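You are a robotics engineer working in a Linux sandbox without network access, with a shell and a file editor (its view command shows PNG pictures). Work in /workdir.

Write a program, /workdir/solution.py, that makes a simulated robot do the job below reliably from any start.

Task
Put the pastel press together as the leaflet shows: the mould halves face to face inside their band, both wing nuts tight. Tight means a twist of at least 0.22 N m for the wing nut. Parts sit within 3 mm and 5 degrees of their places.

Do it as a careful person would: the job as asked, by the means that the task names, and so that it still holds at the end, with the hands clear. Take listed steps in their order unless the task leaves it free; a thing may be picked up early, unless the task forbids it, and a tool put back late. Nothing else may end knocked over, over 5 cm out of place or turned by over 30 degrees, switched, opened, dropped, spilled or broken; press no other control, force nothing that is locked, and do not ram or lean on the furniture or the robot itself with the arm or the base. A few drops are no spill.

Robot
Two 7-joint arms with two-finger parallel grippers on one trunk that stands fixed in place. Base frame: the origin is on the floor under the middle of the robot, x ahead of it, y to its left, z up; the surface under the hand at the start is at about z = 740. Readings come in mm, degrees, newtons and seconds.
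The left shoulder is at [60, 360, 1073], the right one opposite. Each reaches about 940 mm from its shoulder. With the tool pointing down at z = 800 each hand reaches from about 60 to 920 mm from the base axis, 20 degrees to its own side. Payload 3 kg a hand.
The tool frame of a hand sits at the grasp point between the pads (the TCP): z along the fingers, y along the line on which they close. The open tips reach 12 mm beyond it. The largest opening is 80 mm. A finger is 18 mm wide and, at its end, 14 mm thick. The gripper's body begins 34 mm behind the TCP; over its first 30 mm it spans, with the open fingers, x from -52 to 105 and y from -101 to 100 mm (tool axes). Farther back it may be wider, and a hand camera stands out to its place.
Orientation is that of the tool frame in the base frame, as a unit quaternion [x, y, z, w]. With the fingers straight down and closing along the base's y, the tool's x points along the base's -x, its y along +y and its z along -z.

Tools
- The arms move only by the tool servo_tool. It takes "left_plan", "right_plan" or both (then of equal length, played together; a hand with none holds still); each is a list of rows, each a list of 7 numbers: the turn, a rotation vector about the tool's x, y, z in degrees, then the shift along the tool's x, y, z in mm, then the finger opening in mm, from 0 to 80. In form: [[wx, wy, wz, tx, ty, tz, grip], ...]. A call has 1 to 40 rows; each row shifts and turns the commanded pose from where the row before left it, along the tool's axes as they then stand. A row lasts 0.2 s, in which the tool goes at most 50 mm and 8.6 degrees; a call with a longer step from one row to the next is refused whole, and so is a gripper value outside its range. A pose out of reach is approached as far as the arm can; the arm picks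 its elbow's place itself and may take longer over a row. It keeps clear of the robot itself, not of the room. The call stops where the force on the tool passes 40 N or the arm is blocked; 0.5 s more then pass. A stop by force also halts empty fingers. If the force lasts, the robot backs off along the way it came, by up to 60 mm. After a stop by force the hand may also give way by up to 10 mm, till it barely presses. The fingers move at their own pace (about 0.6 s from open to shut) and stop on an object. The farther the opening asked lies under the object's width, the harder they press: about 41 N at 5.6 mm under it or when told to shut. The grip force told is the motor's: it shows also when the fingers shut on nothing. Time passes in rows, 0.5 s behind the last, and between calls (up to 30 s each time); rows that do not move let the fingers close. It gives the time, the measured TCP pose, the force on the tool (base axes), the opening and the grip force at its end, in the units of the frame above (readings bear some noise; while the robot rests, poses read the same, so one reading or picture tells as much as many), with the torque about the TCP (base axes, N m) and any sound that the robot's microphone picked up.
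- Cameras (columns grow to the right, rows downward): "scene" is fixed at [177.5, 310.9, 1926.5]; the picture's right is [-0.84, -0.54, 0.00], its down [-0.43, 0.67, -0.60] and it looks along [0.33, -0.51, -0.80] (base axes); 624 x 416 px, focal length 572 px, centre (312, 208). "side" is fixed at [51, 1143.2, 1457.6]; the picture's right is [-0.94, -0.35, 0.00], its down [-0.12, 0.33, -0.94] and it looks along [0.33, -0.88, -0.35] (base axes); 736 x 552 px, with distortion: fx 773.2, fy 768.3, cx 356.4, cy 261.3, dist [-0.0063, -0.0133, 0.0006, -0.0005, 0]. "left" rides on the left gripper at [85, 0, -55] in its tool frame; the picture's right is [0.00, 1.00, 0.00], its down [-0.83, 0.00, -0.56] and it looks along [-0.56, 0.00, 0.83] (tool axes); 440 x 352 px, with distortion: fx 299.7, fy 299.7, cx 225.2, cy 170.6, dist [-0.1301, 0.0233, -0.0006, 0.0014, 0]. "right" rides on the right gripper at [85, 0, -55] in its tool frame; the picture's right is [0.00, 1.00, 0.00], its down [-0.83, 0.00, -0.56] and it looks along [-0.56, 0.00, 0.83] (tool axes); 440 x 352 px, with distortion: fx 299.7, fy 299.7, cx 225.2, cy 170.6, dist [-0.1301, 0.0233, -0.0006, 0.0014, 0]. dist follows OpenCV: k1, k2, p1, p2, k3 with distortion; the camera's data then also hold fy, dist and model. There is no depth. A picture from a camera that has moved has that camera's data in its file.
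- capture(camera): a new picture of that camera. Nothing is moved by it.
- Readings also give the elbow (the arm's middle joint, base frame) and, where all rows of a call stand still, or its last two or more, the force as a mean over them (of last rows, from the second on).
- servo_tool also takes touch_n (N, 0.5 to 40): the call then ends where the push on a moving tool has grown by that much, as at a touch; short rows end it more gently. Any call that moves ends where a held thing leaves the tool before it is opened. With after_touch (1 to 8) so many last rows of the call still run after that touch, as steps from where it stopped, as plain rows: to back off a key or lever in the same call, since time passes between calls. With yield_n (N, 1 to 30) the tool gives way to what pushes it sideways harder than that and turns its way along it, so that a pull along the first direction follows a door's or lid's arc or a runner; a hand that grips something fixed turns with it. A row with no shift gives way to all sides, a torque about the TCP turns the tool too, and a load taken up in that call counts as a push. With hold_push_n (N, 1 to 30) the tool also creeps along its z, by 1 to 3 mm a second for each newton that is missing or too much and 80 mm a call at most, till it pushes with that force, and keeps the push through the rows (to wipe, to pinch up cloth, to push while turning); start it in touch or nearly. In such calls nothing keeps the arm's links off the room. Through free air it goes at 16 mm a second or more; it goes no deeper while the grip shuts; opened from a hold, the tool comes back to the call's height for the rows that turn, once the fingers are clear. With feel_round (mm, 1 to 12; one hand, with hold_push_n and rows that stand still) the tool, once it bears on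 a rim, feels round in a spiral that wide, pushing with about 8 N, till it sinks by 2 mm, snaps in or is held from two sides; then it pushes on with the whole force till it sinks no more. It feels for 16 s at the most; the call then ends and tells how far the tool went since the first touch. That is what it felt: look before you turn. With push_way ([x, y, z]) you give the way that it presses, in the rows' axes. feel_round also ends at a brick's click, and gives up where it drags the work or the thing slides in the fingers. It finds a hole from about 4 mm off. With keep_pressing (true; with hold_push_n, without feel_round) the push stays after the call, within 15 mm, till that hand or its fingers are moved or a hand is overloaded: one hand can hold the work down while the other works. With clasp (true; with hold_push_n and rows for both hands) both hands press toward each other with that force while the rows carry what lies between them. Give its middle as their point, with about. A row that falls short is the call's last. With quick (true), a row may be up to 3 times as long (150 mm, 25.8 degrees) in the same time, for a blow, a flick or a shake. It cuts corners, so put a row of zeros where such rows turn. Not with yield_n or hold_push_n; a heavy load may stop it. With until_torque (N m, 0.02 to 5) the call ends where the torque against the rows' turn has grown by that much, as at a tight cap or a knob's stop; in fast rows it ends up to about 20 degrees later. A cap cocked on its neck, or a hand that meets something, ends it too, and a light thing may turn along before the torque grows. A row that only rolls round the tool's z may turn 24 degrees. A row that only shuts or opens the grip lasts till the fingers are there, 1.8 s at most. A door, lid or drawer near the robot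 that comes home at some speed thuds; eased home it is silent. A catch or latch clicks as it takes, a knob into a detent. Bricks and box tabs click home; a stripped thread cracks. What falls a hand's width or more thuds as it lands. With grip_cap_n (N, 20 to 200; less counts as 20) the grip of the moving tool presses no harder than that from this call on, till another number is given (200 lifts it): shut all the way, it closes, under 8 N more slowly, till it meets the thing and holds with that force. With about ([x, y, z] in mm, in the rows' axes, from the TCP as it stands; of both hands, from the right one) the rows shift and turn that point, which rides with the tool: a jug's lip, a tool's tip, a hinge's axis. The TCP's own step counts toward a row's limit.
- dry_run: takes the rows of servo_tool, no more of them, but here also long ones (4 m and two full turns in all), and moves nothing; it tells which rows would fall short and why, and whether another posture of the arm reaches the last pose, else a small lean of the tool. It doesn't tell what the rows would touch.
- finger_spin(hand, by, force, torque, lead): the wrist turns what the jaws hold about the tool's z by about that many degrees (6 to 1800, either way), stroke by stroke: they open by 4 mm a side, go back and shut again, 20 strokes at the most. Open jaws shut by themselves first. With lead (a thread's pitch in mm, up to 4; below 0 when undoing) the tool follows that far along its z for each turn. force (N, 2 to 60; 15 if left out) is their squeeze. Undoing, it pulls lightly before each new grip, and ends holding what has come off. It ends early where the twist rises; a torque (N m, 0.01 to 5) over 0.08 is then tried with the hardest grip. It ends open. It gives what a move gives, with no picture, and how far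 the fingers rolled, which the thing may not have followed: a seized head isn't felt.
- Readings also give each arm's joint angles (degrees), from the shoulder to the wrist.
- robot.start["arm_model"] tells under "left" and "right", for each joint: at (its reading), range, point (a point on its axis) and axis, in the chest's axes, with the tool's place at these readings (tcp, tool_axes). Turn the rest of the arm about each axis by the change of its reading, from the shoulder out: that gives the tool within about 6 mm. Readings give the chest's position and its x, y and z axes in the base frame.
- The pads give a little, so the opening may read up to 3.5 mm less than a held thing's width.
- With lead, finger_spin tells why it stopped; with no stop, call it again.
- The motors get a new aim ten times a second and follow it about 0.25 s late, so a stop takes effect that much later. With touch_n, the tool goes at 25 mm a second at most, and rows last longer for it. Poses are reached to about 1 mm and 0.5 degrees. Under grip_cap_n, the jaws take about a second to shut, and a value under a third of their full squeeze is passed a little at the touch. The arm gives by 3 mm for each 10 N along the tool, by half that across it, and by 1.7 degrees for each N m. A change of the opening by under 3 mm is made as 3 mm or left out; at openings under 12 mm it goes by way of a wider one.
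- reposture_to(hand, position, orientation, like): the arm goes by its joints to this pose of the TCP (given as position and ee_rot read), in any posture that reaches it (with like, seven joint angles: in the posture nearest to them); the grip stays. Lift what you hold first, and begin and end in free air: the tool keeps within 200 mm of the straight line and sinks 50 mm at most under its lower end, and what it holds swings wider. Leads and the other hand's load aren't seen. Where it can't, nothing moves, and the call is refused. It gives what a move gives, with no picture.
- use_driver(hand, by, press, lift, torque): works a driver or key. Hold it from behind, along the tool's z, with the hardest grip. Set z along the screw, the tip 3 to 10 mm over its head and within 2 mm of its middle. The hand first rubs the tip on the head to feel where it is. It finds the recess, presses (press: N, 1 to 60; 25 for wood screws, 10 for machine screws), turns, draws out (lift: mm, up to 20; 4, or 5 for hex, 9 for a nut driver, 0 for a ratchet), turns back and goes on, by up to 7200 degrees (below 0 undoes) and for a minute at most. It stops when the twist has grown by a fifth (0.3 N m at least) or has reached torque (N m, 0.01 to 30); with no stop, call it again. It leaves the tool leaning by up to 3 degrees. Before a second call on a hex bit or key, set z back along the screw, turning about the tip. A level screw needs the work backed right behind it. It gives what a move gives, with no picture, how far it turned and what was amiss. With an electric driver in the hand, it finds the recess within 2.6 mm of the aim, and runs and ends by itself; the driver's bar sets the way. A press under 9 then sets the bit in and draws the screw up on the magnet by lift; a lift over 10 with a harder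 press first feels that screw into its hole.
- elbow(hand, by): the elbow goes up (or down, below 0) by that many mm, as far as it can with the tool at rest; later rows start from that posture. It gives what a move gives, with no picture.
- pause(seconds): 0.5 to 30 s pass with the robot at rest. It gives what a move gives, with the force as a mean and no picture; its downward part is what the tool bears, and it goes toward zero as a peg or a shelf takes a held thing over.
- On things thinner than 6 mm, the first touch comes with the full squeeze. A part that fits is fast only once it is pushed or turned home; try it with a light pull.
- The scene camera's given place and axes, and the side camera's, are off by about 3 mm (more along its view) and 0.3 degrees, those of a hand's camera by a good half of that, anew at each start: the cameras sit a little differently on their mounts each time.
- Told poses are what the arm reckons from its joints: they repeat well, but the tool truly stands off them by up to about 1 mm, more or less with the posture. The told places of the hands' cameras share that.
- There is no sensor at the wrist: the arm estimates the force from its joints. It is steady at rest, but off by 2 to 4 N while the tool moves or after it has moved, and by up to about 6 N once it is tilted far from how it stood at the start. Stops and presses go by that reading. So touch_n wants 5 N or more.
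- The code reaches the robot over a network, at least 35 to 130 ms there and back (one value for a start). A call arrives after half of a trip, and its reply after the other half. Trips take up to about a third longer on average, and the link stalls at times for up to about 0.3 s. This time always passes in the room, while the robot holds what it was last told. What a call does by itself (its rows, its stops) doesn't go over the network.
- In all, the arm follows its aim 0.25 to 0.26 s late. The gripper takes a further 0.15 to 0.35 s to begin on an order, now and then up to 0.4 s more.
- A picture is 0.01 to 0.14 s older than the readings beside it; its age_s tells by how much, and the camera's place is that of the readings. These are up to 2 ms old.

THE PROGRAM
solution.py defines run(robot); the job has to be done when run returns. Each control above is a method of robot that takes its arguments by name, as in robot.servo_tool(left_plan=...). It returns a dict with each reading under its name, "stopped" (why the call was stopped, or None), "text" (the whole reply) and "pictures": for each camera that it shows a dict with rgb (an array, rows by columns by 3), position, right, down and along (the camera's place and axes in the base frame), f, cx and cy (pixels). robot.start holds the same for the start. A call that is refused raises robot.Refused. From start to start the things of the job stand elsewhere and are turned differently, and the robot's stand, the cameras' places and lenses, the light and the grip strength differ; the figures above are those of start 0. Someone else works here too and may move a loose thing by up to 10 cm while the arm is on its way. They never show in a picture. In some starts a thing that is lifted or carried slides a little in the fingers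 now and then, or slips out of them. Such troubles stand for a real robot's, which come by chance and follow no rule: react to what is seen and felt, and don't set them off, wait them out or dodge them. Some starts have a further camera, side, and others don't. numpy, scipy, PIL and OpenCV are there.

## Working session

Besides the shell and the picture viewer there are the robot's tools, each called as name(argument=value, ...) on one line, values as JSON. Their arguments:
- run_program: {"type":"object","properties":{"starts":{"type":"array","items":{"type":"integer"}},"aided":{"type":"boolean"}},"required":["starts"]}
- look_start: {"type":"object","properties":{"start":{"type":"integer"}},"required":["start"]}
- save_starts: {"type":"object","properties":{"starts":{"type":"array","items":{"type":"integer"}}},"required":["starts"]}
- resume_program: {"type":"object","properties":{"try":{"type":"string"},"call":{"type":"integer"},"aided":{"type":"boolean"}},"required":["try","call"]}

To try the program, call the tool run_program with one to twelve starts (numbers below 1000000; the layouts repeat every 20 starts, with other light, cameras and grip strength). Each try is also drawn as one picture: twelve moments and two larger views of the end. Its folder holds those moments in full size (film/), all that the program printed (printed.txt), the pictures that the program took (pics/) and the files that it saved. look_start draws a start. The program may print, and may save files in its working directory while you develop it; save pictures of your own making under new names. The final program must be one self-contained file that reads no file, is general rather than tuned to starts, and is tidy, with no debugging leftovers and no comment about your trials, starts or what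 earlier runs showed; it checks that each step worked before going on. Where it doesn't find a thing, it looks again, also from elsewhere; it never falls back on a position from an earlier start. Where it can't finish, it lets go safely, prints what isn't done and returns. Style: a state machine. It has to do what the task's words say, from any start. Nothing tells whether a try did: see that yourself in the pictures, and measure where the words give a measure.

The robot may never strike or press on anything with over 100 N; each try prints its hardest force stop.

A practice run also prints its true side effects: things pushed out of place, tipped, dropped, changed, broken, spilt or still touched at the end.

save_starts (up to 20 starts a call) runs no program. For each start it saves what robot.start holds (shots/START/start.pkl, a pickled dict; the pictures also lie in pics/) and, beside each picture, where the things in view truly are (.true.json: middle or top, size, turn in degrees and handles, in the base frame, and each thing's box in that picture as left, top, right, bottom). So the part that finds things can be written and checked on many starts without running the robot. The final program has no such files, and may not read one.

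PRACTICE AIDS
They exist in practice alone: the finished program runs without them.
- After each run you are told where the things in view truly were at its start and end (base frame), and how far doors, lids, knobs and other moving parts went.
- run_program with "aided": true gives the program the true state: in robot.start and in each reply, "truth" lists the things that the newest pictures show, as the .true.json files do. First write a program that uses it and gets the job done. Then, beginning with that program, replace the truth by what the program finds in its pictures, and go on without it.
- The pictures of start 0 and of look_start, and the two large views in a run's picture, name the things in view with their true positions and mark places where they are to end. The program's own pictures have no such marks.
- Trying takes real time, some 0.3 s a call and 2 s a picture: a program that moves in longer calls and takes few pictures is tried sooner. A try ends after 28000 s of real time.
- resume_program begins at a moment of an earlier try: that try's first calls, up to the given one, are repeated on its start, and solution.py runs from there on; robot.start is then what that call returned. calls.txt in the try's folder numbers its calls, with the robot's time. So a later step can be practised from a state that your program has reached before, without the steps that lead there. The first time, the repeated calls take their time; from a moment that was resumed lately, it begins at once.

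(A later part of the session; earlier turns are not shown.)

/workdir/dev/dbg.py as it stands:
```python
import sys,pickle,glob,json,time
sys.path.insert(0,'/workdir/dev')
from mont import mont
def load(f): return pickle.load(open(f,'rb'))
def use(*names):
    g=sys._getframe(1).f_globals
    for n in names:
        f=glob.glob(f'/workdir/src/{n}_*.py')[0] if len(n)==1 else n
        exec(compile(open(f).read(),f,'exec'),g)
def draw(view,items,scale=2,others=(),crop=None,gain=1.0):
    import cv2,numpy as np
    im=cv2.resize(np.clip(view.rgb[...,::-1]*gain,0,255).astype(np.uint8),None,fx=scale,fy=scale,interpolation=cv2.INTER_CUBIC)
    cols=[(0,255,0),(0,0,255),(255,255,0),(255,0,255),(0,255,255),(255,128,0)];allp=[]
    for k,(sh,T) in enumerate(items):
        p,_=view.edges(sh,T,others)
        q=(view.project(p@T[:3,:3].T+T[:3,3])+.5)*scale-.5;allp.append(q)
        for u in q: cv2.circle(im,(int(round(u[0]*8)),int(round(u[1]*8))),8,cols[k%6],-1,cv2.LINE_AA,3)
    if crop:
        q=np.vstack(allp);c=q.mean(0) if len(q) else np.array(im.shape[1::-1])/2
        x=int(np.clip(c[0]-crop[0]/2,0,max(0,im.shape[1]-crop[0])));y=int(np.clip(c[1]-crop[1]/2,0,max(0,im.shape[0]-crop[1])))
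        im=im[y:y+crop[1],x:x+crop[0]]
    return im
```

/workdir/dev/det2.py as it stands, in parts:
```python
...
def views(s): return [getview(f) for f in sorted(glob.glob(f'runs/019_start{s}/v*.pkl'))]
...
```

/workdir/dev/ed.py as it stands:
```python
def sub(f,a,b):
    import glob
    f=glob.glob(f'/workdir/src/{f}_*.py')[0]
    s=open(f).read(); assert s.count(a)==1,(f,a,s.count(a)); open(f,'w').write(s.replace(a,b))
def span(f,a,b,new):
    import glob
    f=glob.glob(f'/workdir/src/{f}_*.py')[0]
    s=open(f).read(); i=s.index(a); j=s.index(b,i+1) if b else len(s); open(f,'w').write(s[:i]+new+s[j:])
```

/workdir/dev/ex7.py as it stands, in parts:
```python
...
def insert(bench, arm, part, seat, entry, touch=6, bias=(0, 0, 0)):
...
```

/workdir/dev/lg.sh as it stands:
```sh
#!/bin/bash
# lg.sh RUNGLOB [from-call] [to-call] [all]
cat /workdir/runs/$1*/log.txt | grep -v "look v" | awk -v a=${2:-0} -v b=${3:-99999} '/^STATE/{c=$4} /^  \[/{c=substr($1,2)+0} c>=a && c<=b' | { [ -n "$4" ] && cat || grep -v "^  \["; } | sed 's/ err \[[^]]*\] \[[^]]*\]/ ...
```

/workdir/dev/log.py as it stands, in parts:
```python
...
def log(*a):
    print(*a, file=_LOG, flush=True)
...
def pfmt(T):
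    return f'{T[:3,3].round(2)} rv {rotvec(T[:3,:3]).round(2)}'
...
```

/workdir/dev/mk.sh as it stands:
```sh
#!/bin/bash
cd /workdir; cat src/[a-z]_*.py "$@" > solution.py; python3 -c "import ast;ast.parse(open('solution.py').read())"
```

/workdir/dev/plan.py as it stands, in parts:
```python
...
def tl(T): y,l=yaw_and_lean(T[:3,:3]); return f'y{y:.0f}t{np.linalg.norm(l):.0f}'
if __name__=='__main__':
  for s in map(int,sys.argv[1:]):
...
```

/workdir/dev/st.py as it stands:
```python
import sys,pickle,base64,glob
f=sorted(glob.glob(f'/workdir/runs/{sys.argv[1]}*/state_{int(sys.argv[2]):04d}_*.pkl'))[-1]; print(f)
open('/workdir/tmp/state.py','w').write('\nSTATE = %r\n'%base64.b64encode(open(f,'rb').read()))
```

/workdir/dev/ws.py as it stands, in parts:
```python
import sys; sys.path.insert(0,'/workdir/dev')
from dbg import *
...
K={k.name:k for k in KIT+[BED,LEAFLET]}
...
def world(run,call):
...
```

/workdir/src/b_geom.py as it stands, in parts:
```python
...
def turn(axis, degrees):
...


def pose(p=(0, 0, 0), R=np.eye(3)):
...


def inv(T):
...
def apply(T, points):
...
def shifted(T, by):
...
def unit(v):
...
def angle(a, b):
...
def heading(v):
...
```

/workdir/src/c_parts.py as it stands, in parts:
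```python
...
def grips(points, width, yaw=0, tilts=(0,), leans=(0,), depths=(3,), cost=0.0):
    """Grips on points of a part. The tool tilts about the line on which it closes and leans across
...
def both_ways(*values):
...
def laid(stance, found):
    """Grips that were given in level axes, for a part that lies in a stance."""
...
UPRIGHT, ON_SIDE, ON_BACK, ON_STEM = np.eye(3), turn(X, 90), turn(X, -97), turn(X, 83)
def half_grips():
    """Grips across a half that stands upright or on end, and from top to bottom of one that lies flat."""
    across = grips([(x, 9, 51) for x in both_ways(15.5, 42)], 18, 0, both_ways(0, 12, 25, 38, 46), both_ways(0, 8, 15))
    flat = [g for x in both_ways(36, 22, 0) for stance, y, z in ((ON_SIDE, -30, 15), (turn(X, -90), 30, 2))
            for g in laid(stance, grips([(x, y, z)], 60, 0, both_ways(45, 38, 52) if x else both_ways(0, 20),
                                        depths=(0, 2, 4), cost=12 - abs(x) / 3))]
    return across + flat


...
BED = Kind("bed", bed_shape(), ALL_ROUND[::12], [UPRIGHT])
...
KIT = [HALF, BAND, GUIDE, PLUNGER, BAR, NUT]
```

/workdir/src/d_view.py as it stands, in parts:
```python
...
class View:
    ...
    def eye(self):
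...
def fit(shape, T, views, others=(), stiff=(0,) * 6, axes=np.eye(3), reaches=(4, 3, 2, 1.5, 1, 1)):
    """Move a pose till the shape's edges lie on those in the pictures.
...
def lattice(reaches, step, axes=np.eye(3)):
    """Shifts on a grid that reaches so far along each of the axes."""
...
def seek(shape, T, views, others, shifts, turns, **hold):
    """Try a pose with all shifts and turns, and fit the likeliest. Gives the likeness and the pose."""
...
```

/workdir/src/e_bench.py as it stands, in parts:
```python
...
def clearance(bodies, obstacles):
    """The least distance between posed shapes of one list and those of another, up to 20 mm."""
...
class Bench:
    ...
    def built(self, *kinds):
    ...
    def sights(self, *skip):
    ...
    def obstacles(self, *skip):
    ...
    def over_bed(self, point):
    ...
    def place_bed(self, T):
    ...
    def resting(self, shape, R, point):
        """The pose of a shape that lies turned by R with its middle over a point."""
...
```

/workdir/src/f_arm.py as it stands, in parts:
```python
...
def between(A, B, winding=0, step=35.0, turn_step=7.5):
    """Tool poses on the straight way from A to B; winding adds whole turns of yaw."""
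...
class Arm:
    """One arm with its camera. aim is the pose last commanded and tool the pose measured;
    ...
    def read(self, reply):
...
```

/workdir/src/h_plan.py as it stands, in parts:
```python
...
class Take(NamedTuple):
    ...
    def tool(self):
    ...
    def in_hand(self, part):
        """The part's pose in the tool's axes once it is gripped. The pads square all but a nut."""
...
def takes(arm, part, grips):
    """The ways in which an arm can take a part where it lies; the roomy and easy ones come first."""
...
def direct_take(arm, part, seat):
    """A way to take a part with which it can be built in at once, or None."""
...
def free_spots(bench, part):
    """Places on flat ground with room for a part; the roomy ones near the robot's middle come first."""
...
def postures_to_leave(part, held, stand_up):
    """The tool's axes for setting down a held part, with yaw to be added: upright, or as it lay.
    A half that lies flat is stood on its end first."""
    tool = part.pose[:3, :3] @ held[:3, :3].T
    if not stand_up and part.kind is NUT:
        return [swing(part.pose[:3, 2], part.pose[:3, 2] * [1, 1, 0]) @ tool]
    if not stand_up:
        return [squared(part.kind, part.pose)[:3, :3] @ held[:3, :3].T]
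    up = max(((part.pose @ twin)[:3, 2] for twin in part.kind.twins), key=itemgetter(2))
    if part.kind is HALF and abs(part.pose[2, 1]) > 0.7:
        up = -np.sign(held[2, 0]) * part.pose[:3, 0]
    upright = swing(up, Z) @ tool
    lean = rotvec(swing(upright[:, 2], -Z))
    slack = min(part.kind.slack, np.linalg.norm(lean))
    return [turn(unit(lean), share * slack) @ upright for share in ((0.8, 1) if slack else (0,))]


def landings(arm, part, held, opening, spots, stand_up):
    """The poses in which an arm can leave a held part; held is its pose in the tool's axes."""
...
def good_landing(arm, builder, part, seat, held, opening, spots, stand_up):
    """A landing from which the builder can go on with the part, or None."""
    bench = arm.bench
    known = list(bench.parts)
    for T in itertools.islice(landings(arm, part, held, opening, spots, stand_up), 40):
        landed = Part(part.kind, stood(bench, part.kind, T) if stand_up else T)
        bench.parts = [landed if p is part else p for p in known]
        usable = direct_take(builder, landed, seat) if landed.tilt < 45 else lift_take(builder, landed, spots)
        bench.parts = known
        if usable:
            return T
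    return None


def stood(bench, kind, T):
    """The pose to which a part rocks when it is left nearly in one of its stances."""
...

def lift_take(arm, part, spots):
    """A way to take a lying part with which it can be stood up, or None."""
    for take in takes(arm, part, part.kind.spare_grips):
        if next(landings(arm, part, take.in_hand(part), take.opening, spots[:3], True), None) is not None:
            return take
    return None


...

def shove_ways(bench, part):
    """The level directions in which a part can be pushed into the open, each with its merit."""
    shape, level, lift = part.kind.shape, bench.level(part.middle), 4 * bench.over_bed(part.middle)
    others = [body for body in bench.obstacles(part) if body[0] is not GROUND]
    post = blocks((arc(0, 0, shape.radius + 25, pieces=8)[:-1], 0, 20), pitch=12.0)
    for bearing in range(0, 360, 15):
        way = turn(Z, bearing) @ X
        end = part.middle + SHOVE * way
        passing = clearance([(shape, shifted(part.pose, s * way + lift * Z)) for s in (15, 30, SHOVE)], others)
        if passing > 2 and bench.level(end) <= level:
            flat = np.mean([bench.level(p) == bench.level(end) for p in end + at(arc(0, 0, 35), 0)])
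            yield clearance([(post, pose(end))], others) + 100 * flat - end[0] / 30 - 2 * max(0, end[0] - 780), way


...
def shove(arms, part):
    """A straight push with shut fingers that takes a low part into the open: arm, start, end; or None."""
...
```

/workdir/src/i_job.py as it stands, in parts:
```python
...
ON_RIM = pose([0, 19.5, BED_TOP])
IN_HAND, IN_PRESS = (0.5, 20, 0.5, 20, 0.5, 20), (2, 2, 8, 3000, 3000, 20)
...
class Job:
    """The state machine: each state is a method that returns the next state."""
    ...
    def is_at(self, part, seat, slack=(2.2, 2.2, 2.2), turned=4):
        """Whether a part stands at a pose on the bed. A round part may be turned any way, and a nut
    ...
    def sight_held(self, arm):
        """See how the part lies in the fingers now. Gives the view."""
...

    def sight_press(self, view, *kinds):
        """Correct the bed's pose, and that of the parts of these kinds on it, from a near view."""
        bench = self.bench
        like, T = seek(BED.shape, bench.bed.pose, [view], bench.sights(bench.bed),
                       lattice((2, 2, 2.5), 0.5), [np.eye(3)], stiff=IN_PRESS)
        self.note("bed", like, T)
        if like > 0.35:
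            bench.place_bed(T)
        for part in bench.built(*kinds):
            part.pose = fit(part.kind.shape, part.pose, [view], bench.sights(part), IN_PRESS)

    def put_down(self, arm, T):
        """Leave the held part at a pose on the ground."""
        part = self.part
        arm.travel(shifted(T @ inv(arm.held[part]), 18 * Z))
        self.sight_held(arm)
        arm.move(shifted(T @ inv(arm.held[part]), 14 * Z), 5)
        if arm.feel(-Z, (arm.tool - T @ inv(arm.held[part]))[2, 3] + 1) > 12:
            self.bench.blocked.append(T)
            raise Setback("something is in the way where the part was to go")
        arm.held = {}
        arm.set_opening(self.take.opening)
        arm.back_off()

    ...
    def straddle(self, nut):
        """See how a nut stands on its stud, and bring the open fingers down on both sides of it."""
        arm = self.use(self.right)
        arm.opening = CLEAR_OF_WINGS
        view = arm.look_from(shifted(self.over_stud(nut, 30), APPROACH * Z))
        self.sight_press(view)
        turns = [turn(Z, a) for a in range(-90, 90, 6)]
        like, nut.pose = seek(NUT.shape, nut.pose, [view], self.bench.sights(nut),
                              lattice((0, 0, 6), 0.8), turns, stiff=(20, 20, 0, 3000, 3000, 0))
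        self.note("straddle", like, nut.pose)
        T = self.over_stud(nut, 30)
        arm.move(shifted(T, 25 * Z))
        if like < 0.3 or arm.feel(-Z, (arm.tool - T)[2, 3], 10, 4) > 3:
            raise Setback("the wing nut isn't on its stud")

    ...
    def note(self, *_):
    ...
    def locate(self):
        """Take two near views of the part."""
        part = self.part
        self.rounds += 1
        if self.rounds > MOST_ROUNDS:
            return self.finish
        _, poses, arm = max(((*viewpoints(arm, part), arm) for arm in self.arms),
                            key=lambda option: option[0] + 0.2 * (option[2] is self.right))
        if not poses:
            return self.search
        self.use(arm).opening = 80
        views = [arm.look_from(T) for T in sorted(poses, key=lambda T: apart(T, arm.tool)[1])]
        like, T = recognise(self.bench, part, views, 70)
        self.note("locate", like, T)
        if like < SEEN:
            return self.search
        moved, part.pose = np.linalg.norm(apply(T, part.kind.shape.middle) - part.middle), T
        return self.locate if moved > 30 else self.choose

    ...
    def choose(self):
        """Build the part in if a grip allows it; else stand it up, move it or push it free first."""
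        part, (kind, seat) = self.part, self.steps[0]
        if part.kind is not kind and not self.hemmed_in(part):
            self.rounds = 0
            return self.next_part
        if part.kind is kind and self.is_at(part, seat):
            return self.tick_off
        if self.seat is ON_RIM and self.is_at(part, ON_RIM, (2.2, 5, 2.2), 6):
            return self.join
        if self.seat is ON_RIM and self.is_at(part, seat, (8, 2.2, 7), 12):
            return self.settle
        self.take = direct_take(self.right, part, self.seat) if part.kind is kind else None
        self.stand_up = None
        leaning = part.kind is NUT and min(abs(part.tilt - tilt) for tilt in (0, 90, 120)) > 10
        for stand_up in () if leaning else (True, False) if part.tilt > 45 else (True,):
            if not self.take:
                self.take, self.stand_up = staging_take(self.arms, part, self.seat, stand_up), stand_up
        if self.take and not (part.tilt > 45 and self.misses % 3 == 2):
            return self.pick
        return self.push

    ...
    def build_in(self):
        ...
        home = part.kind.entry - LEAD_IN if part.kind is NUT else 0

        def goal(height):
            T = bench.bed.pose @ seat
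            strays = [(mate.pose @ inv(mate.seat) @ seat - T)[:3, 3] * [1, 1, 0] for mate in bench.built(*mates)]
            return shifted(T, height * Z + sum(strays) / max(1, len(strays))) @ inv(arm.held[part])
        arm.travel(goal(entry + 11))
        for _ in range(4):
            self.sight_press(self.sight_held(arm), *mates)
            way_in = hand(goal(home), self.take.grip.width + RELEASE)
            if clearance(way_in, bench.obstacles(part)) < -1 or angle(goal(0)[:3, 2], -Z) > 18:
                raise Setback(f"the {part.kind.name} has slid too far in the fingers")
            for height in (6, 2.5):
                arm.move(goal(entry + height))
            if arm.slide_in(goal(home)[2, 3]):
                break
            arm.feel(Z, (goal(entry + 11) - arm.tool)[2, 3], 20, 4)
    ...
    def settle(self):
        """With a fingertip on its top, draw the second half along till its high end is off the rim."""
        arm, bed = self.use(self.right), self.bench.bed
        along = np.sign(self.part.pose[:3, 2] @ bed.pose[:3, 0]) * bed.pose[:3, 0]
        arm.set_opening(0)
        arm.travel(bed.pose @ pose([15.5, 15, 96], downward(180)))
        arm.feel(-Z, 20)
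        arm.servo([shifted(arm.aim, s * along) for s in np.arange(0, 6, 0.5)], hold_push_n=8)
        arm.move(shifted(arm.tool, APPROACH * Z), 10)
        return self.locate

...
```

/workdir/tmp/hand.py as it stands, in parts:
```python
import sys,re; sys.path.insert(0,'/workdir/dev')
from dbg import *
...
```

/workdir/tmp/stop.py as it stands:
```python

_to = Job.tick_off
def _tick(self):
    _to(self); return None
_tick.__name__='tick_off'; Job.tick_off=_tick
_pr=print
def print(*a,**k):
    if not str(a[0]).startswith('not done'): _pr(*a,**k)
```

```bash
cd /workdir; dev/lg.sh 025_start24 0 100 all | sed 's/ q \[[^]]*\]//' | cut -c1-170 | head -70
```

```text
> choose call 3 mould half
> settle call 3 mould half
 [4] r n1 -> [743.4 -213.7 893.4] yaw -90.0 lean [5.9 0.2] F [0. -2. 0.4] Tq [0.1 -0.0 -0.0] gap 0.0 
 [5] r n30 -> [747.8 -216.3 848.5] yaw 90.0 lean [0.1 0. ] F [1.8 0. 0.2] Tq [-0.0 0.2 0.0] gap 0.0 
 [6] r n10 {'touch_n': 7} -> [748. -215.9 832.3] yaw 90.0 lean [0.1 0. ] F [-1.4 -0.9 2.1] Tq [-0.0 -0.0 0.0] gap 0.0 ["stopped in row 10 touch
 [7] r n2 {'touch_n': 7} -> [748.4 -215.9 832.3] yaw 90.0 lean [0.1 0. ] F [-1. -0.9 1.8] Tq [-0.0 0. 0.0] gap 0.0 ["stopped in row 2 touch
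 [8] r n12 {'hold_push_n': 8} -> [748.5 -219.2 831.9] yaw 90.1 lean [0.4 -0.0] F [-2.7 3.1 8.5] Tq [0.0 0. 0.0] gap 0.0 
 [9] r n6 -> [747.3 -221.2 872.6] yaw 90.1 lean [0.2 -0.0] F [0.2 -0.5 -1.1] Tq [-0.0 0.1 -0.0] gap 0.0 
> locate call 9 mould half
 [10] r n7 -> [743.2 -183.8 891.6] yaw 89.6 lean [-6. 0.1] F [-0.5 -0.2 0.6] Tq [0.0 0.0 0. ] gap 80.1 
 [12] r n33 -> [744.3 -211.8 891.7] yaw -90.0 lean [5.5 0.0] F [0.9 -0.8 0.3] Tq [-0.0 0.2 0.1 ] gap 80.1 
locate 78 v2 [-1.0 0.4 8.7] tilt 4.2
> choose call 13 mould half
> settle call 13 mould half
 [14] r n1 -> [744.3 -211.9 891.8] yaw -90.0 lean [5.5 0.0] F [0.9 -0.7 0.3] Tq [-0.0 0.2 0.1 ] gap 0.0 
 [15] r n30 -> [747. -215.2 846.8] yaw 90.0 lean [-0.0 -0.0] F [0.5 -0.8 0.7] Tq [0.0 0.0 -0.0] gap 0.0 
 [16] r n10 {'touch_n': 7} -> [747.8 -215.8 832.4] yaw 90.0 lean [-0.1 -0. ] F [-0.7 -0.9 1.5] Tq [-0.1 -0.0 0.0] gap 0.0 ["stopped in row 10 touch
 [17] r n3 {'touch_n': 7} -> [747.9 -215.6 832.4] yaw 90.0 lean [-0.1 -0. ] F [-0.1 -0.3 1.2] Tq [-0.1 -0.0 -0.0] gap 0.0 ["stopped in row 3 touch
 [18] r n12 {'hold_push_n': 8} -> [747.6 -217.9 829.2] yaw 90.0 lean [0. -0.1] F [-1.6 4.4 9.1] Tq [-0.0 0. 0.0] gap 0.0 
 [19] r n6 -> [747.1 -220.4 870.5] yaw 90.0 lean [-0.1 -0. ] F [1. 0.3 -0.1] Tq [-0.1 0.2 -0.0] gap 0.0 
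> locate call 19 mould half
 [20] r n7 -> [743.5 -188. 891.7] yaw 89.8 lean [-5.9 0.0] F [1.4 -0.6 -0.2] Tq [-0.1 0.1 -0.0] gap 80.1 
 [22] r n33 -> [744.1 -214.5 891.2] yaw -89.9 lean [5.6 0. ] F [1.8 -2.3 -0.1] Tq [0.1 0.2 0.0] gap 80.1 
locate 71 v4 [0.2 0.5 4.8] tilt 0.0
> choose call 23 mould half
> settle call 23 mould half
 [24] r n1 -> [743.9 -214.7 891.1] yaw -89.8 lean [6.0 -0.0] F [1.5 -2.2 0.7] Tq [-0.0 0.1 0.1 ] gap 0.0 
 [25] r n30 -> [746.8 -214.9 848.5] yaw 89.8 lean [-0.0 -0.2] F [1.6 -0.3 -1.7] Tq [-0.0 0.2 0.1] gap 0.0 
 [26] r n10 {'touch_n': 7} -> [747. -214.4 829.2] yaw 89.8 lean [-0.0 -0.2] F [-0.5 -1.8 2.6] Tq [0.1 -0.0 0.0] gap 0.0 ["stopped in row 10 touch
 [27] r n12 {'hold_push_n': 8} -> [747.2 -212.9 829.3] yaw 89.8 lean [-0.3 -0.1] F [-0.4 -6.1 7.4] Tq [-0.1 0.1 0.1 ] gap 0.0 
 [28] r n6 -> [746.8 -210. 871.1] yaw 89.9 lean [-0.0 -0.2] F [0.3 -0.2 -0.3] Tq [-0.1 0.1 -0.0] gap 0.0 
> locate call 28 mould half
 [29] r n7 -> [743. -186.4 887.5] yaw 89.8 lean [-6. 0.1] F [-0.7 -0.3 1. ] Tq [-0.0 0.0 0.0] gap 80.1 
 [31] r n33 -> [744.2 -212.9 887.2] yaw -89.6 lean [6.1 0.0] F [0.9 -1.1 2. ] Tq [-0.0 0.0 0.0] gap 80.1 
locate 73 v6 [-0.2 0.5 4.9] tilt 0.0
> choose call 32 mould half
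> settle call 32 mould half
 [33] r n1 -> [744.2 -212.8 887.2] yaw -89.6 lean [6.1 0.0] F [1. -1.1 1.9] Tq [-0.0 0.0 0.0] gap 0.0 
 [34] r n30 -> [747.3 -216. 847.2] yaw 90.0 lean [-0.1 -0. ] F [0.5 0.4 1.3] Tq [-0.2 0.0 0.0] gap 0.0 
 [35] r n10 {'touch_n': 7} -> [747.1 -215.9 829.2] yaw 90.0 lean [-0.1 -0. ] F [-0.5 -2. 3.2] Tq [0.0 0.1 0.0] gap 0.0 
 [36] r n12 {'hold_push_n': 8} -> [747.5 -214.8 829.2] yaw 90.1 lean [-0.3 0.1] F [-2.1 -10. 7.3] Tq [0.1 0.1 0.1] gap 0.0 
 [37] r n6 -> [747.1 -211.3 870.4] yaw 90.1 lean [-0.0 0.0] F [-0.8 -0.9 -0.9] Tq [-0.0 -0.0 -0.0] gap 0.0 
> locate call 37 mould half
 [38] r n7 -> [743.6 -186.8 887. ] yaw 90.0 lean [-5.8 0.1] F [0.2 -0.5 0.8] Tq [-0.1 0. 0.0] gap 80.1 
 [40] r n33 -> [744.3 -212. 888.2] yaw -90.0 lean [6.0 0.0] F [-0.5 0.6 1.4] Tq [-0.0 0. 0. ] gap 80.1 
locate 70 v8 [-0.4 0.5 4.5] tilt 0.0
> choose call 41 mould half
> settle call 41 mould half
 [42] r n1 -> [744.3 -212. 888.3] yaw -90.0 lean [6.0 0.0] F [-0.4 0.6 1.4] Tq [-0.0 0.0 0. ] gap 0.0 
 [43] r n30 -> [747.2 -215.5 847.9] yaw 90.0 lean [0.0 -0.0] F [0.7 -0.2 0.7] Tq [-0.1 0.1 0.0] gap 0.0 
 [44] r n10 {'touch_n': 7} -> [747.4 -215.3 829.4] yaw 90.0 lean [0.0 -0.0] F [-1.8 -0.7 4.5] Tq [-0.1 0. 0.1] gap 0.0 
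 [45] r n12 {'hold_push_n': 8} -> [747.7 -214.1 829.4] yaw 89.8 lean [-0.2 -0.0] F [-2.6 -8.5 7.7] Tq [-0.0 0.0 0.1] gap 0.0 
 [46] r n6 -> [747. -210. 869.7] yaw 90.0 lean [0.3 0. ] F [-1.4 0.1 1.3] Tq [-0.1 -0.1 -0.0] gap 0.0 
> locate call 46 mould half
 [47] r n7 -> [742.6 -186.5 888.3] yaw 89.8 lean [-6.1 0.0] F [-1.1 -0.3 -1.1] Tq [-0.1 -0.1 0.1] gap 79.8 
 [49] r n33 -> [744.9 -212.6 886.3] yaw -89.6 lean [5.9 -0.0] F [0.3 -1.2 0. ] Tq [0.1 0.0 0.1] gap 79.8 
locate 71 v10 [-0.2 0.4 5.4] tilt 0.0
> choose call 50 mould half
> settle call 50 mould half
 [51] r n1 -> [744.9 -212.5 886.5] yaw -89.6 lean [5.9 -0.0] F [0.2 -1.2 0.1] Tq [0.1 0.0 0.1] gap 0.0 
 [52] r n30 -> [747.6 -216.4 847.5] yaw 89.8 lean [-0.2 -0.0] F [1.7 0.3 1. ] Tq [-0.1 0.2 0.0] gap 0.0 
 [53] r n10 {'touch_n': 7} -> [747. -215.9 829.2] yaw 89.8 lean [-0.2 -0.0] F [-1.2 -1.6 4.2] Tq [-0.0 0.0 0.0] gap 0.0 
 [54] r n12 {'hold_push_n': 8} -> [747.5 -214.6 829.3] yaw 89.9 lean [-0.4 -0.1] F [-0.5 -7.2 6.7] Tq [0.0 0.2 0.1] gap 0.0 
 [55] r n6 -> [747.2 -211.2 870.6] yaw 89.8 lean [-0.3 -0.1] F [1.5 0.4 -0.8] Tq [-0.0 0.2 0.0] gap 0.0 
> locate call 55 mould half
 [56] r n7 -> [742.7 -185.7 888.8] yaw 90.3 lean [-5.7 -0.2] F [1.5 -0.1 1.8] Tq [-0.1 0.2 -0.0] gap 80.1 
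 [58] r n33 -> [745.4 -212.8 888. ] yaw -89.5 lean [6.0 0.1 ] F [0. -1. 2.2] Tq [-0.0 0.0 -0.0] gap 80.1 
locate 69 v12 [-0.0 0.4 4.7] tilt 0.0
> choose call 59 mould half
> settle call 59 mould half
```

```bash
cd /workdir; python3 - <<'E'
import sys; sys.path.insert(0,'/workdir/dev')
from ed import *
span('i','    def sight_press(','    def put_down(','''    def sight_press(self, views, *kinds):
        """Correct the bed's pose, and that of the parts of these kinds on it, from near views."""
        bench = self.bench
        like, T = seek(BED.shape, bench.bed.pose, views, bench.sights(bench.bed),
                       lattice((2, 2, 2.5), 0.5), [np.eye(3)], stiff=IN_PRESS)
        self.note("bed", like, T)
        if like > 0.35:
            bench.place_bed(T)
        for part in bench.built(*kinds):
            part.pose = fit(part.kind.shape, part.pose, views, bench.sights(part), IN_PRESS)

''')
s=open('src/i_job.py').read().replace('self.sight_press(view)','self.sight_press([view])').replace('self.sight_press(self.sight_held(arm), *mates)','self.sight_press([self.sight_held(arm)], *mates)'); open('src/i_job.py','w').write(s)
sub('i','''        return self.locate if moved > 30 else self.choose''','''        if self.bench.over_bed(part.middle):
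            self.sight_press(views)
        return self.locate if moved > 30 else self.choose''')
sub('i','if self.seat is ON_RIM and self.is_at(part, seat, (8, 2.2, 7), 12):','if self.seat is ON_RIM and part.tilt > 2 and self.is_at(part, seat, (8, 2.2, 7), 12):')
sub('i','np.arange(0, 6, 0.5)','np.arange(0, 8, 0.5)')
E
dev/mk.sh dev/log.py tmp/state.py tmp/stop.py
```

```text
(no output)
```

resume_program(try="024_start24", call=133)

```text
start 24: the program ran to its end; ended at 334 s after 13 calls; force stops 0; side effects: none; picture: runs/026_start24/film.png
truly, at the start (base frame, mm): mould half middle [760.0, 125.0, 781.0], turned -75.0 degrees; mould half middle [705.0, 83.0, 781.0], turned -80.0 degrees; steel mould band middle [588.0, 70.0, 760.0], turned -90.0 degrees; red plunger guide middle [588.0, -200.0, 764.0], turned -90.0 degrees; beech plunger middle [815.0, -185.0, 776.0], turned 178.0 degrees; beech plunger middle [734.0, -498.0, 776.0], turned 146.0 degrees; beech plunger middle [704.0, -572.0, 776.0], turned 27.0 degrees; black press bar middle [683.0, -455.0, 758.0], turned -90.0 degrees; wing nut middle [537.0, -190.0, 760.0], turned 111.0 degrees; wing nut middle [627.0, -486.0, 760.0], turned -108.0 degrees
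truly, at the end (base frame, mm): mould half middle [744.0, -200.0, 789.0], turned -90.0 degrees; mould half middle [722.0, -200.0, 789.0], turned 90.0 degrees; steel mould band middle [588.0, 70.0, 760.0], turned -90.0 degrees; red plunger guide middle [588.0, -200.0, 764.0], turned -90.0 degrees; beech plunger middle [597.0, -370.0, 776.0], turned 178.0 degrees; beech plunger middle [734.0, -498.0, 776.0], turned 146.0 degrees; beech plunger middle [704.0, -572.0, 776.0], turned 27.0 degrees; black press bar middle [683.0, -455.0, 758.0], turned -90.0 degrees; wing nut middle [538.0, -192.0, 760.0], turned 111.0 degrees; wing nut middle [627.0, -484.0, 760.0], turned -108.0 degrees; press bed middle [733.0, -200.0, 812.0], turned -90.0 degrees; press board middle [673.0, -200.0, 752.0], turned -90.0 degrees; blue painting t-shirt middle [953.0, -22.0, 784.0], its own corners (two of the hem, then the upper outer ends) [[1047.0, -14.0, 744.0], [943.0, -40.0, 742.0], [1034.0, 107.0, 752.0], [1022.0, -82.0, 741.0]], the middle of its top edge [843.0, 10.0, 745.0], 12% lying open; press leaflet middle [949.0, -451.0, 873.0], turned -90.0 degrees
```

```bash
cd /workdir; dev/lg.sh 026_start24 0 100 | cut -c1-170 | head -30
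```

```text
> choose call 3 mould half
> settle call 3 mould half
> locate call 9 mould half
locate 70 v2 [0.1 0.0 4.7 ] tilt 0.0
bed 77 v2 [-0.1 -0.2 -1.4] tilt 0.0
> choose call 13 mould half
> tick_off call 13 mould half
PRINT mould half is in
```

```bash
cd /workdir; cat > dev/drop.py <<'E'
import sys; sys.path.insert(0,'/workdir/dev')
from ws import *
def states(run):
    return sorted(glob.glob(f'/workdir/runs/{run}*/state_*_choose.pkl'))
def job_for(run,kindname,nth=0):
    k=0
    for f in states(run):
        S=load(f)
        if S['parts'][S['part']][0]==kindname and S['steps']==len([s for kk in KIT[KIT.index(K[kindname]):] for s in kk.seats])-nth:
            return world(run,int(f.split('state_')[1][:4]))
def simulate(job,most=7):
    part,B=job.part,job.bench; r=''
    for it in range(most):
        job.misses=0; st=job.choose().__name__
        if st=='pick':
            t=job.take
            if job.stand_up is None: return r+' OK',True
            T=good_landing(t.arm,job.right,part,job.seat,t.in_hand(part),t.opening,free_spots(B,part),job.stand_up)
            r+=f" {t.arm.side[0]}{'U' if job.stand_up else 'S'}{angle(t.tool[:3,2],-Z):.0f}>{angle((T@inv(t.in_hand(part)))[:3,2],-Z):.0f}"
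            part.pose=stood(B,part.kind,T) if job.stand_up else T
        elif st=='push':
            p=shove(job.arms,part)
            if p is None: return r+' STUCK',False
            way=unit((p[2]-p[1])[:3,3]); r+=f' P{heading(way):.0f}'
            part.pose=B.resting(part.kind.shape,part.pose[:3,:3],part.middle+40*way)
        else: return r+' '+st,True
    return r+' LOOP',False
if __name__=='__main__':
    run,kn,nth,n=sys.argv[1],sys.argv[2],int(sys.argv[3]),int(sys.argv[4]); region=eval(sys.argv[5]); sts=eval(sys.argv[6]); rng=np.random.default_rng(int(sys.argv[7]) if len(sys.argv)>7 else 0)
    for i in range(n):
        job=job_for(run,kn,nth); part,B=job.part,job.bench; shape=part.kind.shape
        for _ in range(2000):
            si=rng.choice(sts); R=turn(Z,rng.uniform(0,360))@part.kind.stances[si]; xy=[rng.uniform(*region[:2]),rng.uniform(*region[2:]),0]
            T=B.resting(shape,R,apply(B.bed.pose,xy))
            if clearance([(shape,shifted(T,1.5*Z))],B.obstacles(part))>1: break
        part.pose=T; t0=time.time(); r,ok=simulate(job)
        print(f"s{si} ({xy[0]:.0f},{xy[1]:.0f}) y{heading(R[:,0]):.0f}{r} {time.time()-t0:.0f}s",flush=True)
E
timeout 550 python3 dev/drop.py 024_start27 "mould half" 0 14 "(-330,0,-200,60)" "[1,2]"
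```

```text
s2 (-29,-42) y-67 lU39>52 rU52>38 OK 17s
s2 (-21,12) y-164 P-165 lU45>45 rU52>38 OK 7s
s2 (-191,-193) y108 rU39>52 rU52>38 OK 1s
s1 (-141,-116) y129 rU38>52 rS52>52 rS52>52 rS52>52 rS52>52 rS52>52 rS52>52 LOOP 30s
s2 (-201,31) y122 rS39>39 rU39>52 rU44>46 OK 10s
s1 (-251,28) y-77 P-90 P-90 P105 P-105 rU0>0 lU38>52 rU44>46 LOOP 32s
s2 (-210,-173) y-21 rU39>52 rU44>46 OK 5s
s2 (-185,48) y-26 rS39>39 rU45>45 rU44>46 OK 9s
s2 (-190,-39) y180 lU39>52 rS52>52 rS52>52 rS52>52 rS52>52 rS52>52 rS52>52 LOOP 71s
s1 (-178,-3) y-18 rU0>0 lU38>52 rU44>46 OK 9s
s2 (-155,4) y179 rU39>52 rU52>38 OK 9s
s2 (-281,53) y-15 rU39>52 lU52>38 OK 8s
s1 (-172,-140) y-64 rU38>52 rS52>52 rS52>52 rS52>52 rS52>52 rS52>52 rS52>52 LOOP 75s
s2 (-127,-193) y-96 rU45>45 rU44>46 OK 9s
```

```bash
cd /workdir; python3 - <<'E'
import sys; sys.path.insert(0,'/workdir/dev')
from ed import *
sub('h','up = -np.sign(held[2, 0]) * part.pose[:3, 0]','up = np.copysign(1, -held[2, 0]) * part.pose[:3, 0]')
span('c','    across = grips([(x, 9, 51)','    return across + flat','''    across = grips([(x, 9, 51) for x in both_ways(15.5, 42)], 18, 0, both_ways(0, 12, 25, 36, 45), both_ways(0, 8, 15))
    flat = [g for stance, y, z in ((ON_SIDE, -30, 15), (turn(X, -90), 30, 2)) for tilt in (45, 39, 20, 0)
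            for g in laid(stance, grips([(x, y, z) for x in both_ways(22, 36)], 60, 0, both_ways(tilt),
                                        depths=(0, 2, 4), cost=(45 - tilt) / 2))]
''')
span('h','def lift_take(','def shove_ways(','''def moving_takes(arm, part, spots, stand_up):
    """The ways to take a part with which the arm could also set it down again."""
    for take in takes(arm, part, part.kind.spare_grips + part.kind.grips):
        if next(landings(arm, part, take.in_hand(part), take.opening, spots[:4], stand_up), None) is not None:
            yield take


def staging_take(arms, part, seat, stand_up):
    """A way to take a part with which it can be moved to a better place, or None."""
    spots, found = free_spots(arms[0].bench, part), []
    for arm in arms:
        near = sorted(spots, key=lambda spot: np.linalg.norm(spot - arm.kin.shoulder))
        for take in itertools.islice(moving_takes(arm, part, near, stand_up), 6):
            if good_landing(arm, arms[0], part, seat, take.in_hand(part), take.opening, spots, stand_up) is not None:
                found.append(take)
                break
    return min(found, key=lambda take: take.cost, default=None)


''')
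sub('h','''        usable = direct_take(builder, landed, seat) if landed.tilt < 45 else lift_take(builder, landed, spots)
''','''        usable = (direct_take(builder, landed, seat) if landed.tilt < 45 else
                  next(moving_takes(builder, landed, spots, True), None))
''')
E
timeout 570 python3 dev/drop.py 024_start27 "mould half" 0 20 "(-330,0,-200,60)" "[1,2]"
```

```text
s2 (-29,-42) y-67 lU40>51 rU45>45 OK 15s
s2 (-21,12) y-164 rS7>7 lU45>45 rU45>45 OK 9s
s2 (-191,-193) y108 rU45>45 rU47>45 OK 5s
s1 (-141,-116) y129 rU45>45 rU46>45 OK 6s
s2 (-201,31) y122 rS40>40 rU40>51 rU45>45 OK 11s
s1 (-251,28) y-77 P-90 lS0>0 rU39>51 rU45>45 OK 24s
s2 (-210,-173) y-21 rU45>45 rU45>45 OK 5s
s2 (-185,48) y-26 rS40>40 rU45>45 rU45>45 OK 9s
s2 (-190,-39) y180 lU45>45 rU45>45 OK 5s
s1 (-178,-3) y-18 rS0>0 rU39>51 rU45>45 OK 26s
s2 (-155,4) y179 lU45>45 rU45>45 OK 7s
s2 (-281,53) y-15 rU40>51 lU45>45 OK 7s
s1 (-172,-140) y-64 rU39>51 rU47>45 OK 6s
s2 (-127,-193) y-96 rU45>45 rU45>45 OK 3s
s2 (-188,51) y124 rU40>51 rU45>45 OK 4s
s1 (-194,13) y104 rS0>0 rU39>51 rU45>45 OK 28s
s1 (-8,2) y176 lU45>45 rU45>45 OK 3s
s1 (-241,24) y111 P-90 rS0>0 rU45>45 lU45>45 OK 21s
s2 (-216,59) y-176 rU45>45 rU45>45 OK 2s
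s2 (-270,29) y114 rS21>21 rU45>45 rU45>45 OK 8s
```

```bash
cd /workdir; cat > dev/dropper.py <<'E'

# practice only: let a carried part go on purpose, to exercise the recovery
MOST_SETBACKS = 40
_sv = Arm.servo
def _dropping(self, path, **o):
    if self.held and len(path) > 12 and not o and DROPS:
        part = next(iter(self.held))
        if DROPS[0][0] == part.kind.name and (part.tilt < 30 or len(DROPS[0]) > 3):
            _, share, lean = DROPS.pop(0)[:3]
            d = np.cumsum([0] + [np.linalg.norm((a - b)[:2, 3]) for a, b in zip(path, path[1:])])
            k = max(2, min(len(path) - 2, int(np.searchsorted(d, share * d[-1]))))
            _sv(self, path[:k])
            if lean:
                T = pose(self.aim[:3, 3], turn(part.pose[:3, 0], lean) @ self.aim[:3, :3]); _sv(self, between(self.aim, T))
                self.opening = 60; _sv(self, [self.aim] * 2)
            else:
                self.opening = min(80, self.gap + 12); _sv(self, path[k:k + 2])
            self.opening = 0; _sv(self, [self.aim] * 4)
            log('NOTE DROPPED', part.kind.name, pfmt(inv(self.bench.bed.pose) @ part.pose))
            self.stopped = 'test drop'; self.aim = self.tool
            return False
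    return _sv(self, path, **o)
Arm.servo = _dropping
_pr2 = print
def print(*a, **k):
    if 'test drop' not in str(a[0]): _pr2(*a, **k)
    else: log('PRINT', *a)
E
cat > tmp/d.py <<'E'

DROPS = [("mould half", 0.4, 25), ("mould half", 0.5, -25), ("mould half", 0.5, 0), ("band", 0.85, 0), ("guide", 0.7, 0), ("plunger", 0.9, 0), ("plunger", 0.8, 0), ("bar", 0.8, 0), ("wing nut", 0.9, 0)]
Job.run_down = lambda self: None
E
ls runs/024_start27/state_00* | head -4; python3 dev/st.py 024_start27 32; dev/mk.sh dev/log.py tmp/state.py tmp/d.py dev/dropper.py
```

```text
runs/024_start27/state_0028_locate.pkl
runs/024_start27/state_0028_next_part.pkl
runs/024_start27/state_0032_choose.pkl
runs/024_start27/state_0048_locate.pkl
/workdir/runs/024_start27/state_0032_choose.pkl
```

resume_program(try="024_start27", call=32)

```text
start 27: the program ran to its end; ended at 821 s after 321 calls; force stops 0; side effects: none; picture: runs/027_start27/film.png
truly, at the start (base frame, mm): mould half middle [784.0, 70.0, 781.0], turned -90.0 degrees; mould half middle [694.0, 104.0, 781.0], turned -103.0 degrees; steel mould band middle [594.0, 94.0, 760.0], turned -56.0 degrees; red plunger guide middle [588.0, -200.0, 764.0], turned -90.0 degrees; beech plunger middle [785.0, -417.0, 776.0], turned 81.0 degrees; beech plunger middle [734.0, -514.0, 776.0], turned 51.0 degrees; beech plunger middle [525.0, -467.0, 776.0], turned 23.0 degrees; black press bar middle [683.0, -455.0, 758.0], turned -90.0 degrees; wing nut middle [528.0, -368.0, 760.0], turned -157.0 degrees; wing nut middle [618.0, -487.0, 760.0], turned 158.0 degrees; press board middle [673.0, -200.0, 752.0], turned -90.0 degrees; press bed middle [733.0, -200.0, 812.0], turned -90.0 degrees; blue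 painting t-shirt middle [953.0, -22.0, 784.0], its own corners (two of the hem, then the upper outer ends) [[1047.0, -14.0, 744.0], [943.0, -40.0, 742.0], [1034.0, 107.0, 752.0], [1022.0, -82.0, 741.0]], the middle of its top edge [843.0, 10.0, 745.0], 12% lying open
truly, at the end (base frame, mm): mould half middle [721.0, -199.0, 789.0], turned 90.0 degrees; mould half middle [745.0, -200.0, 789.0], turned -90.0 degrees; steel mould band middle [715.0, -137.0, 808.0], turned 23.0 degrees; red plunger guide middle [588.0, -200.0, 764.0], turned -90.0 degrees; beech plunger middle [785.0, -417.0, 776.0], turned 81.0 degrees; beech plunger middle [734.0, -514.0, 776.0], turned 51.0 degrees; beech plunger middle [525.0, -467.0, 776.0], turned 23.0 degrees; black press bar middle [683.0, -455.0, 758.0], turned -90.0 degrees; wing nut middle [530.0, -366.0, 760.0], turned -157.0 degrees; wing nut middle [621.0, -488.0, 760.0], turned 158.0 degrees
setback in locate: the right arm didn't get there: out of reach
setback in survey: the right arm didn't get there: out of reach
not done: a band is not in its place
not done: a guide is not in its place
not done: a plunger is not in its place
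not done: a plunger is not in its place
not done: a plunger is not in its place
not done: a bar is not in its place
not done: a wing nut is not in its place
not done: a wing nut is not in its place
not done: the wing nuts are not both proved tight
```

```bash
cd /workdir; cat > dev/sum.sh <<'E'
#!/bin/bash
/workdir/dev/lg.sh $1 $2 $3 | grep -v -E "^(found|twist|straddle|bed|PRINT|> (choose|next_part|tick_off|check_seat|tighten))" | sed -E 's/ call / /; s/ v([0-9]+) / v\1 /; s/ tilt / t/; s/\] t([0-9]+)\.[0-9] \[.*/] t\1/; s/\] t([0-9]+)\.[0-9]/] t\1/; s/(-?[0-9]+)\.[0-9]?/\1/g; s/SETBACK [a-z_]* Setback/!/; s/the (left|right) arm didn.t get there: //; s/stopped in row [0-9]+ \([a-z ]*\): //; s/; the commanded pose.*//; s/^(> (pick|set_down|build_in|push|recover|search|join|start_thread) [0-9]+).*/\1/; s/^pick ([0-9]+) .*/\1/; s/^hand ([0-9]+) v[0-9]+ \[[^]]*\] t([0-9]+).*/h\1t\2/; s/^locate //; s/ \]/]/' | tr '\n' ' ' | sed 's/> locate/\n> locate/g; s/> survey/\n> survey/g; s/mould half/half/g; s/wing nut/nut/g' | sed 's/^> locate/L/' | cut -c1-260; echo
E
chmod +x dev/sum.sh; dev/sum.sh 027_start27
```

```text
> pick 3 74 h68t0 > set_down 13 DROPPED half [-234 12 81] !("test drop") > recover 17 
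L 18 half !("out of reach") > recover 20 
L 21 half 71 v4 [-231 0 -0] t0 > pick 25 71 h71t0 > build_in 34 DROPPED half [-98 9 163] !("test drop") > recover 38 
L 39 half 63 v8 [-108 1 -0] t0 > pick 43 71 h71t0 > set_down 52 DROPPED half [-149 -72 80] !("test drop") > recover 55 
L 56 half 79 v12 [-165 -53 24] t97 
L 60 half 85 v14 [-165 -53 24] t97 > pick 64 86 h87t97 > set_down 74 h69t89 
L 80 half 66 v19 [-201 -91 48] t90 > pick 84 66 h71t89 > set_down 94 h68t0 
L 100 half 75 v24 [-164 -93 -0] t0 > pick 105 68 h69t0 > build_in 114 h73t0 seat 57 v28 [1 1 10] t0 
L 124 half 77 v30 [-2 1 11] t4 > pick 128 62 h70t3 > build_in 137 h69t0 seat 73 v34 [0 1 7] t0 
L 147 half 77 v36 [-306 -49 -0] t0 > pick 151 69 h71t0 > build_in 160 h76t0 seat 80 v40 [0 20 14] t0 > join 168 seat 63 v41 [0 0 7] t0 
L 182 band 63 v43 [-294 -138 0] t0 > pick 186 61 h66t0 > build_in 195 DROPPED band [-31 -11 154] !("test drop") > recover 198 
L 199 band 14 v47 [-58 -17 61] t0 > search 203 search 34 v51 [-33 -145 -13] t0 
> survey 211 band 
> survey 237 band 
> survey 265 band !("out of reach") > recover 266 
> survey 266 band 
> survey 291 band > finish 319 band 
```

```bash
cd /workdir && ls && ls src dev tmp | head -120 && wc -l src/*.py && ls runs
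```

```text
dev
pics
runs
shots
solution.py
src
start0
tmp
dev:
arm0.py
chk.py
dbg.py
det.py
det2.py
det3.py
dims.py
drop.py
dropper.py
ed.py
ex1.py
ex10.py
ex11.py
ex12.py
ex13.py
ex14.py
ex2.py
ex3.py
ex4.py
ex5.py
ex6.py
ex7.py
ex8.py
ex9.py
fing.py
geo.py
hull.py
lg.sh
lib0.py
log.py
mk.sh
models.py
mont.py
plan.py
show.py
st.py
sum.sh
t1.py
ws.py

src:
a_head.py
b_geom.py
c_parts.py
d_view.py
e_bench.py
f_arm.py
g_find.py
h_plan.py
i_job.py

tmp:
a.txt
b.txt
bed.py
bed2.py
bed3.py
d.py
dm.py
finger_lines.npy
found203.pkl
found205.pkl
found208.pkl
found209.pkl
found210.pkl
found211.pkl
found212.pkl
found213.pkl
found214.pkl
found215.pkl
found217.pkl
found218.pkl
frames.pkl
hand.py
lay.py
m.png
m1.png
m2.png
m3.png
o1
o2
pl.py
src_bak1
src_bak2
src_bak3
state.py
stop.py
v1.py
v2.py
x.py
   18 src/a_head.py
  189 src/b_geom.py
  203 src/c_parts.py
  209 src/d_view.py
   92 src/e_bench.py
  239 src/f_arm.py
  161 src/g_find.py
  242 src/h_plan.py
  467 src/i_job.py
 1820 total
002_start3
003_start0
004_start0
005_start0
006_start0
007_start14
007_start3
008_start100
008_start101
008_start102
008_start105
008_start108
008_start109
008_start111
008_start112
008_start113
008_start115
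008_start117
008_start118
009_start0
010_start0
011_start0
012_start0
013_start0
014_start0
015_start0
016_start0
017_start0
018_start0
019_start203
019_start205
019_start208
019_start209
019_start210
019_start211
019_start212
019_start213
019_start214
019_start215
019_start217
019_start218
020_start0
021_start0
022_start20
022_start21
022_start23
023_start20
023_start22
024_start24
024_start25
024_start26
024_start27
024_start41
024_start43
025_start24
026_start24
027_start27
```

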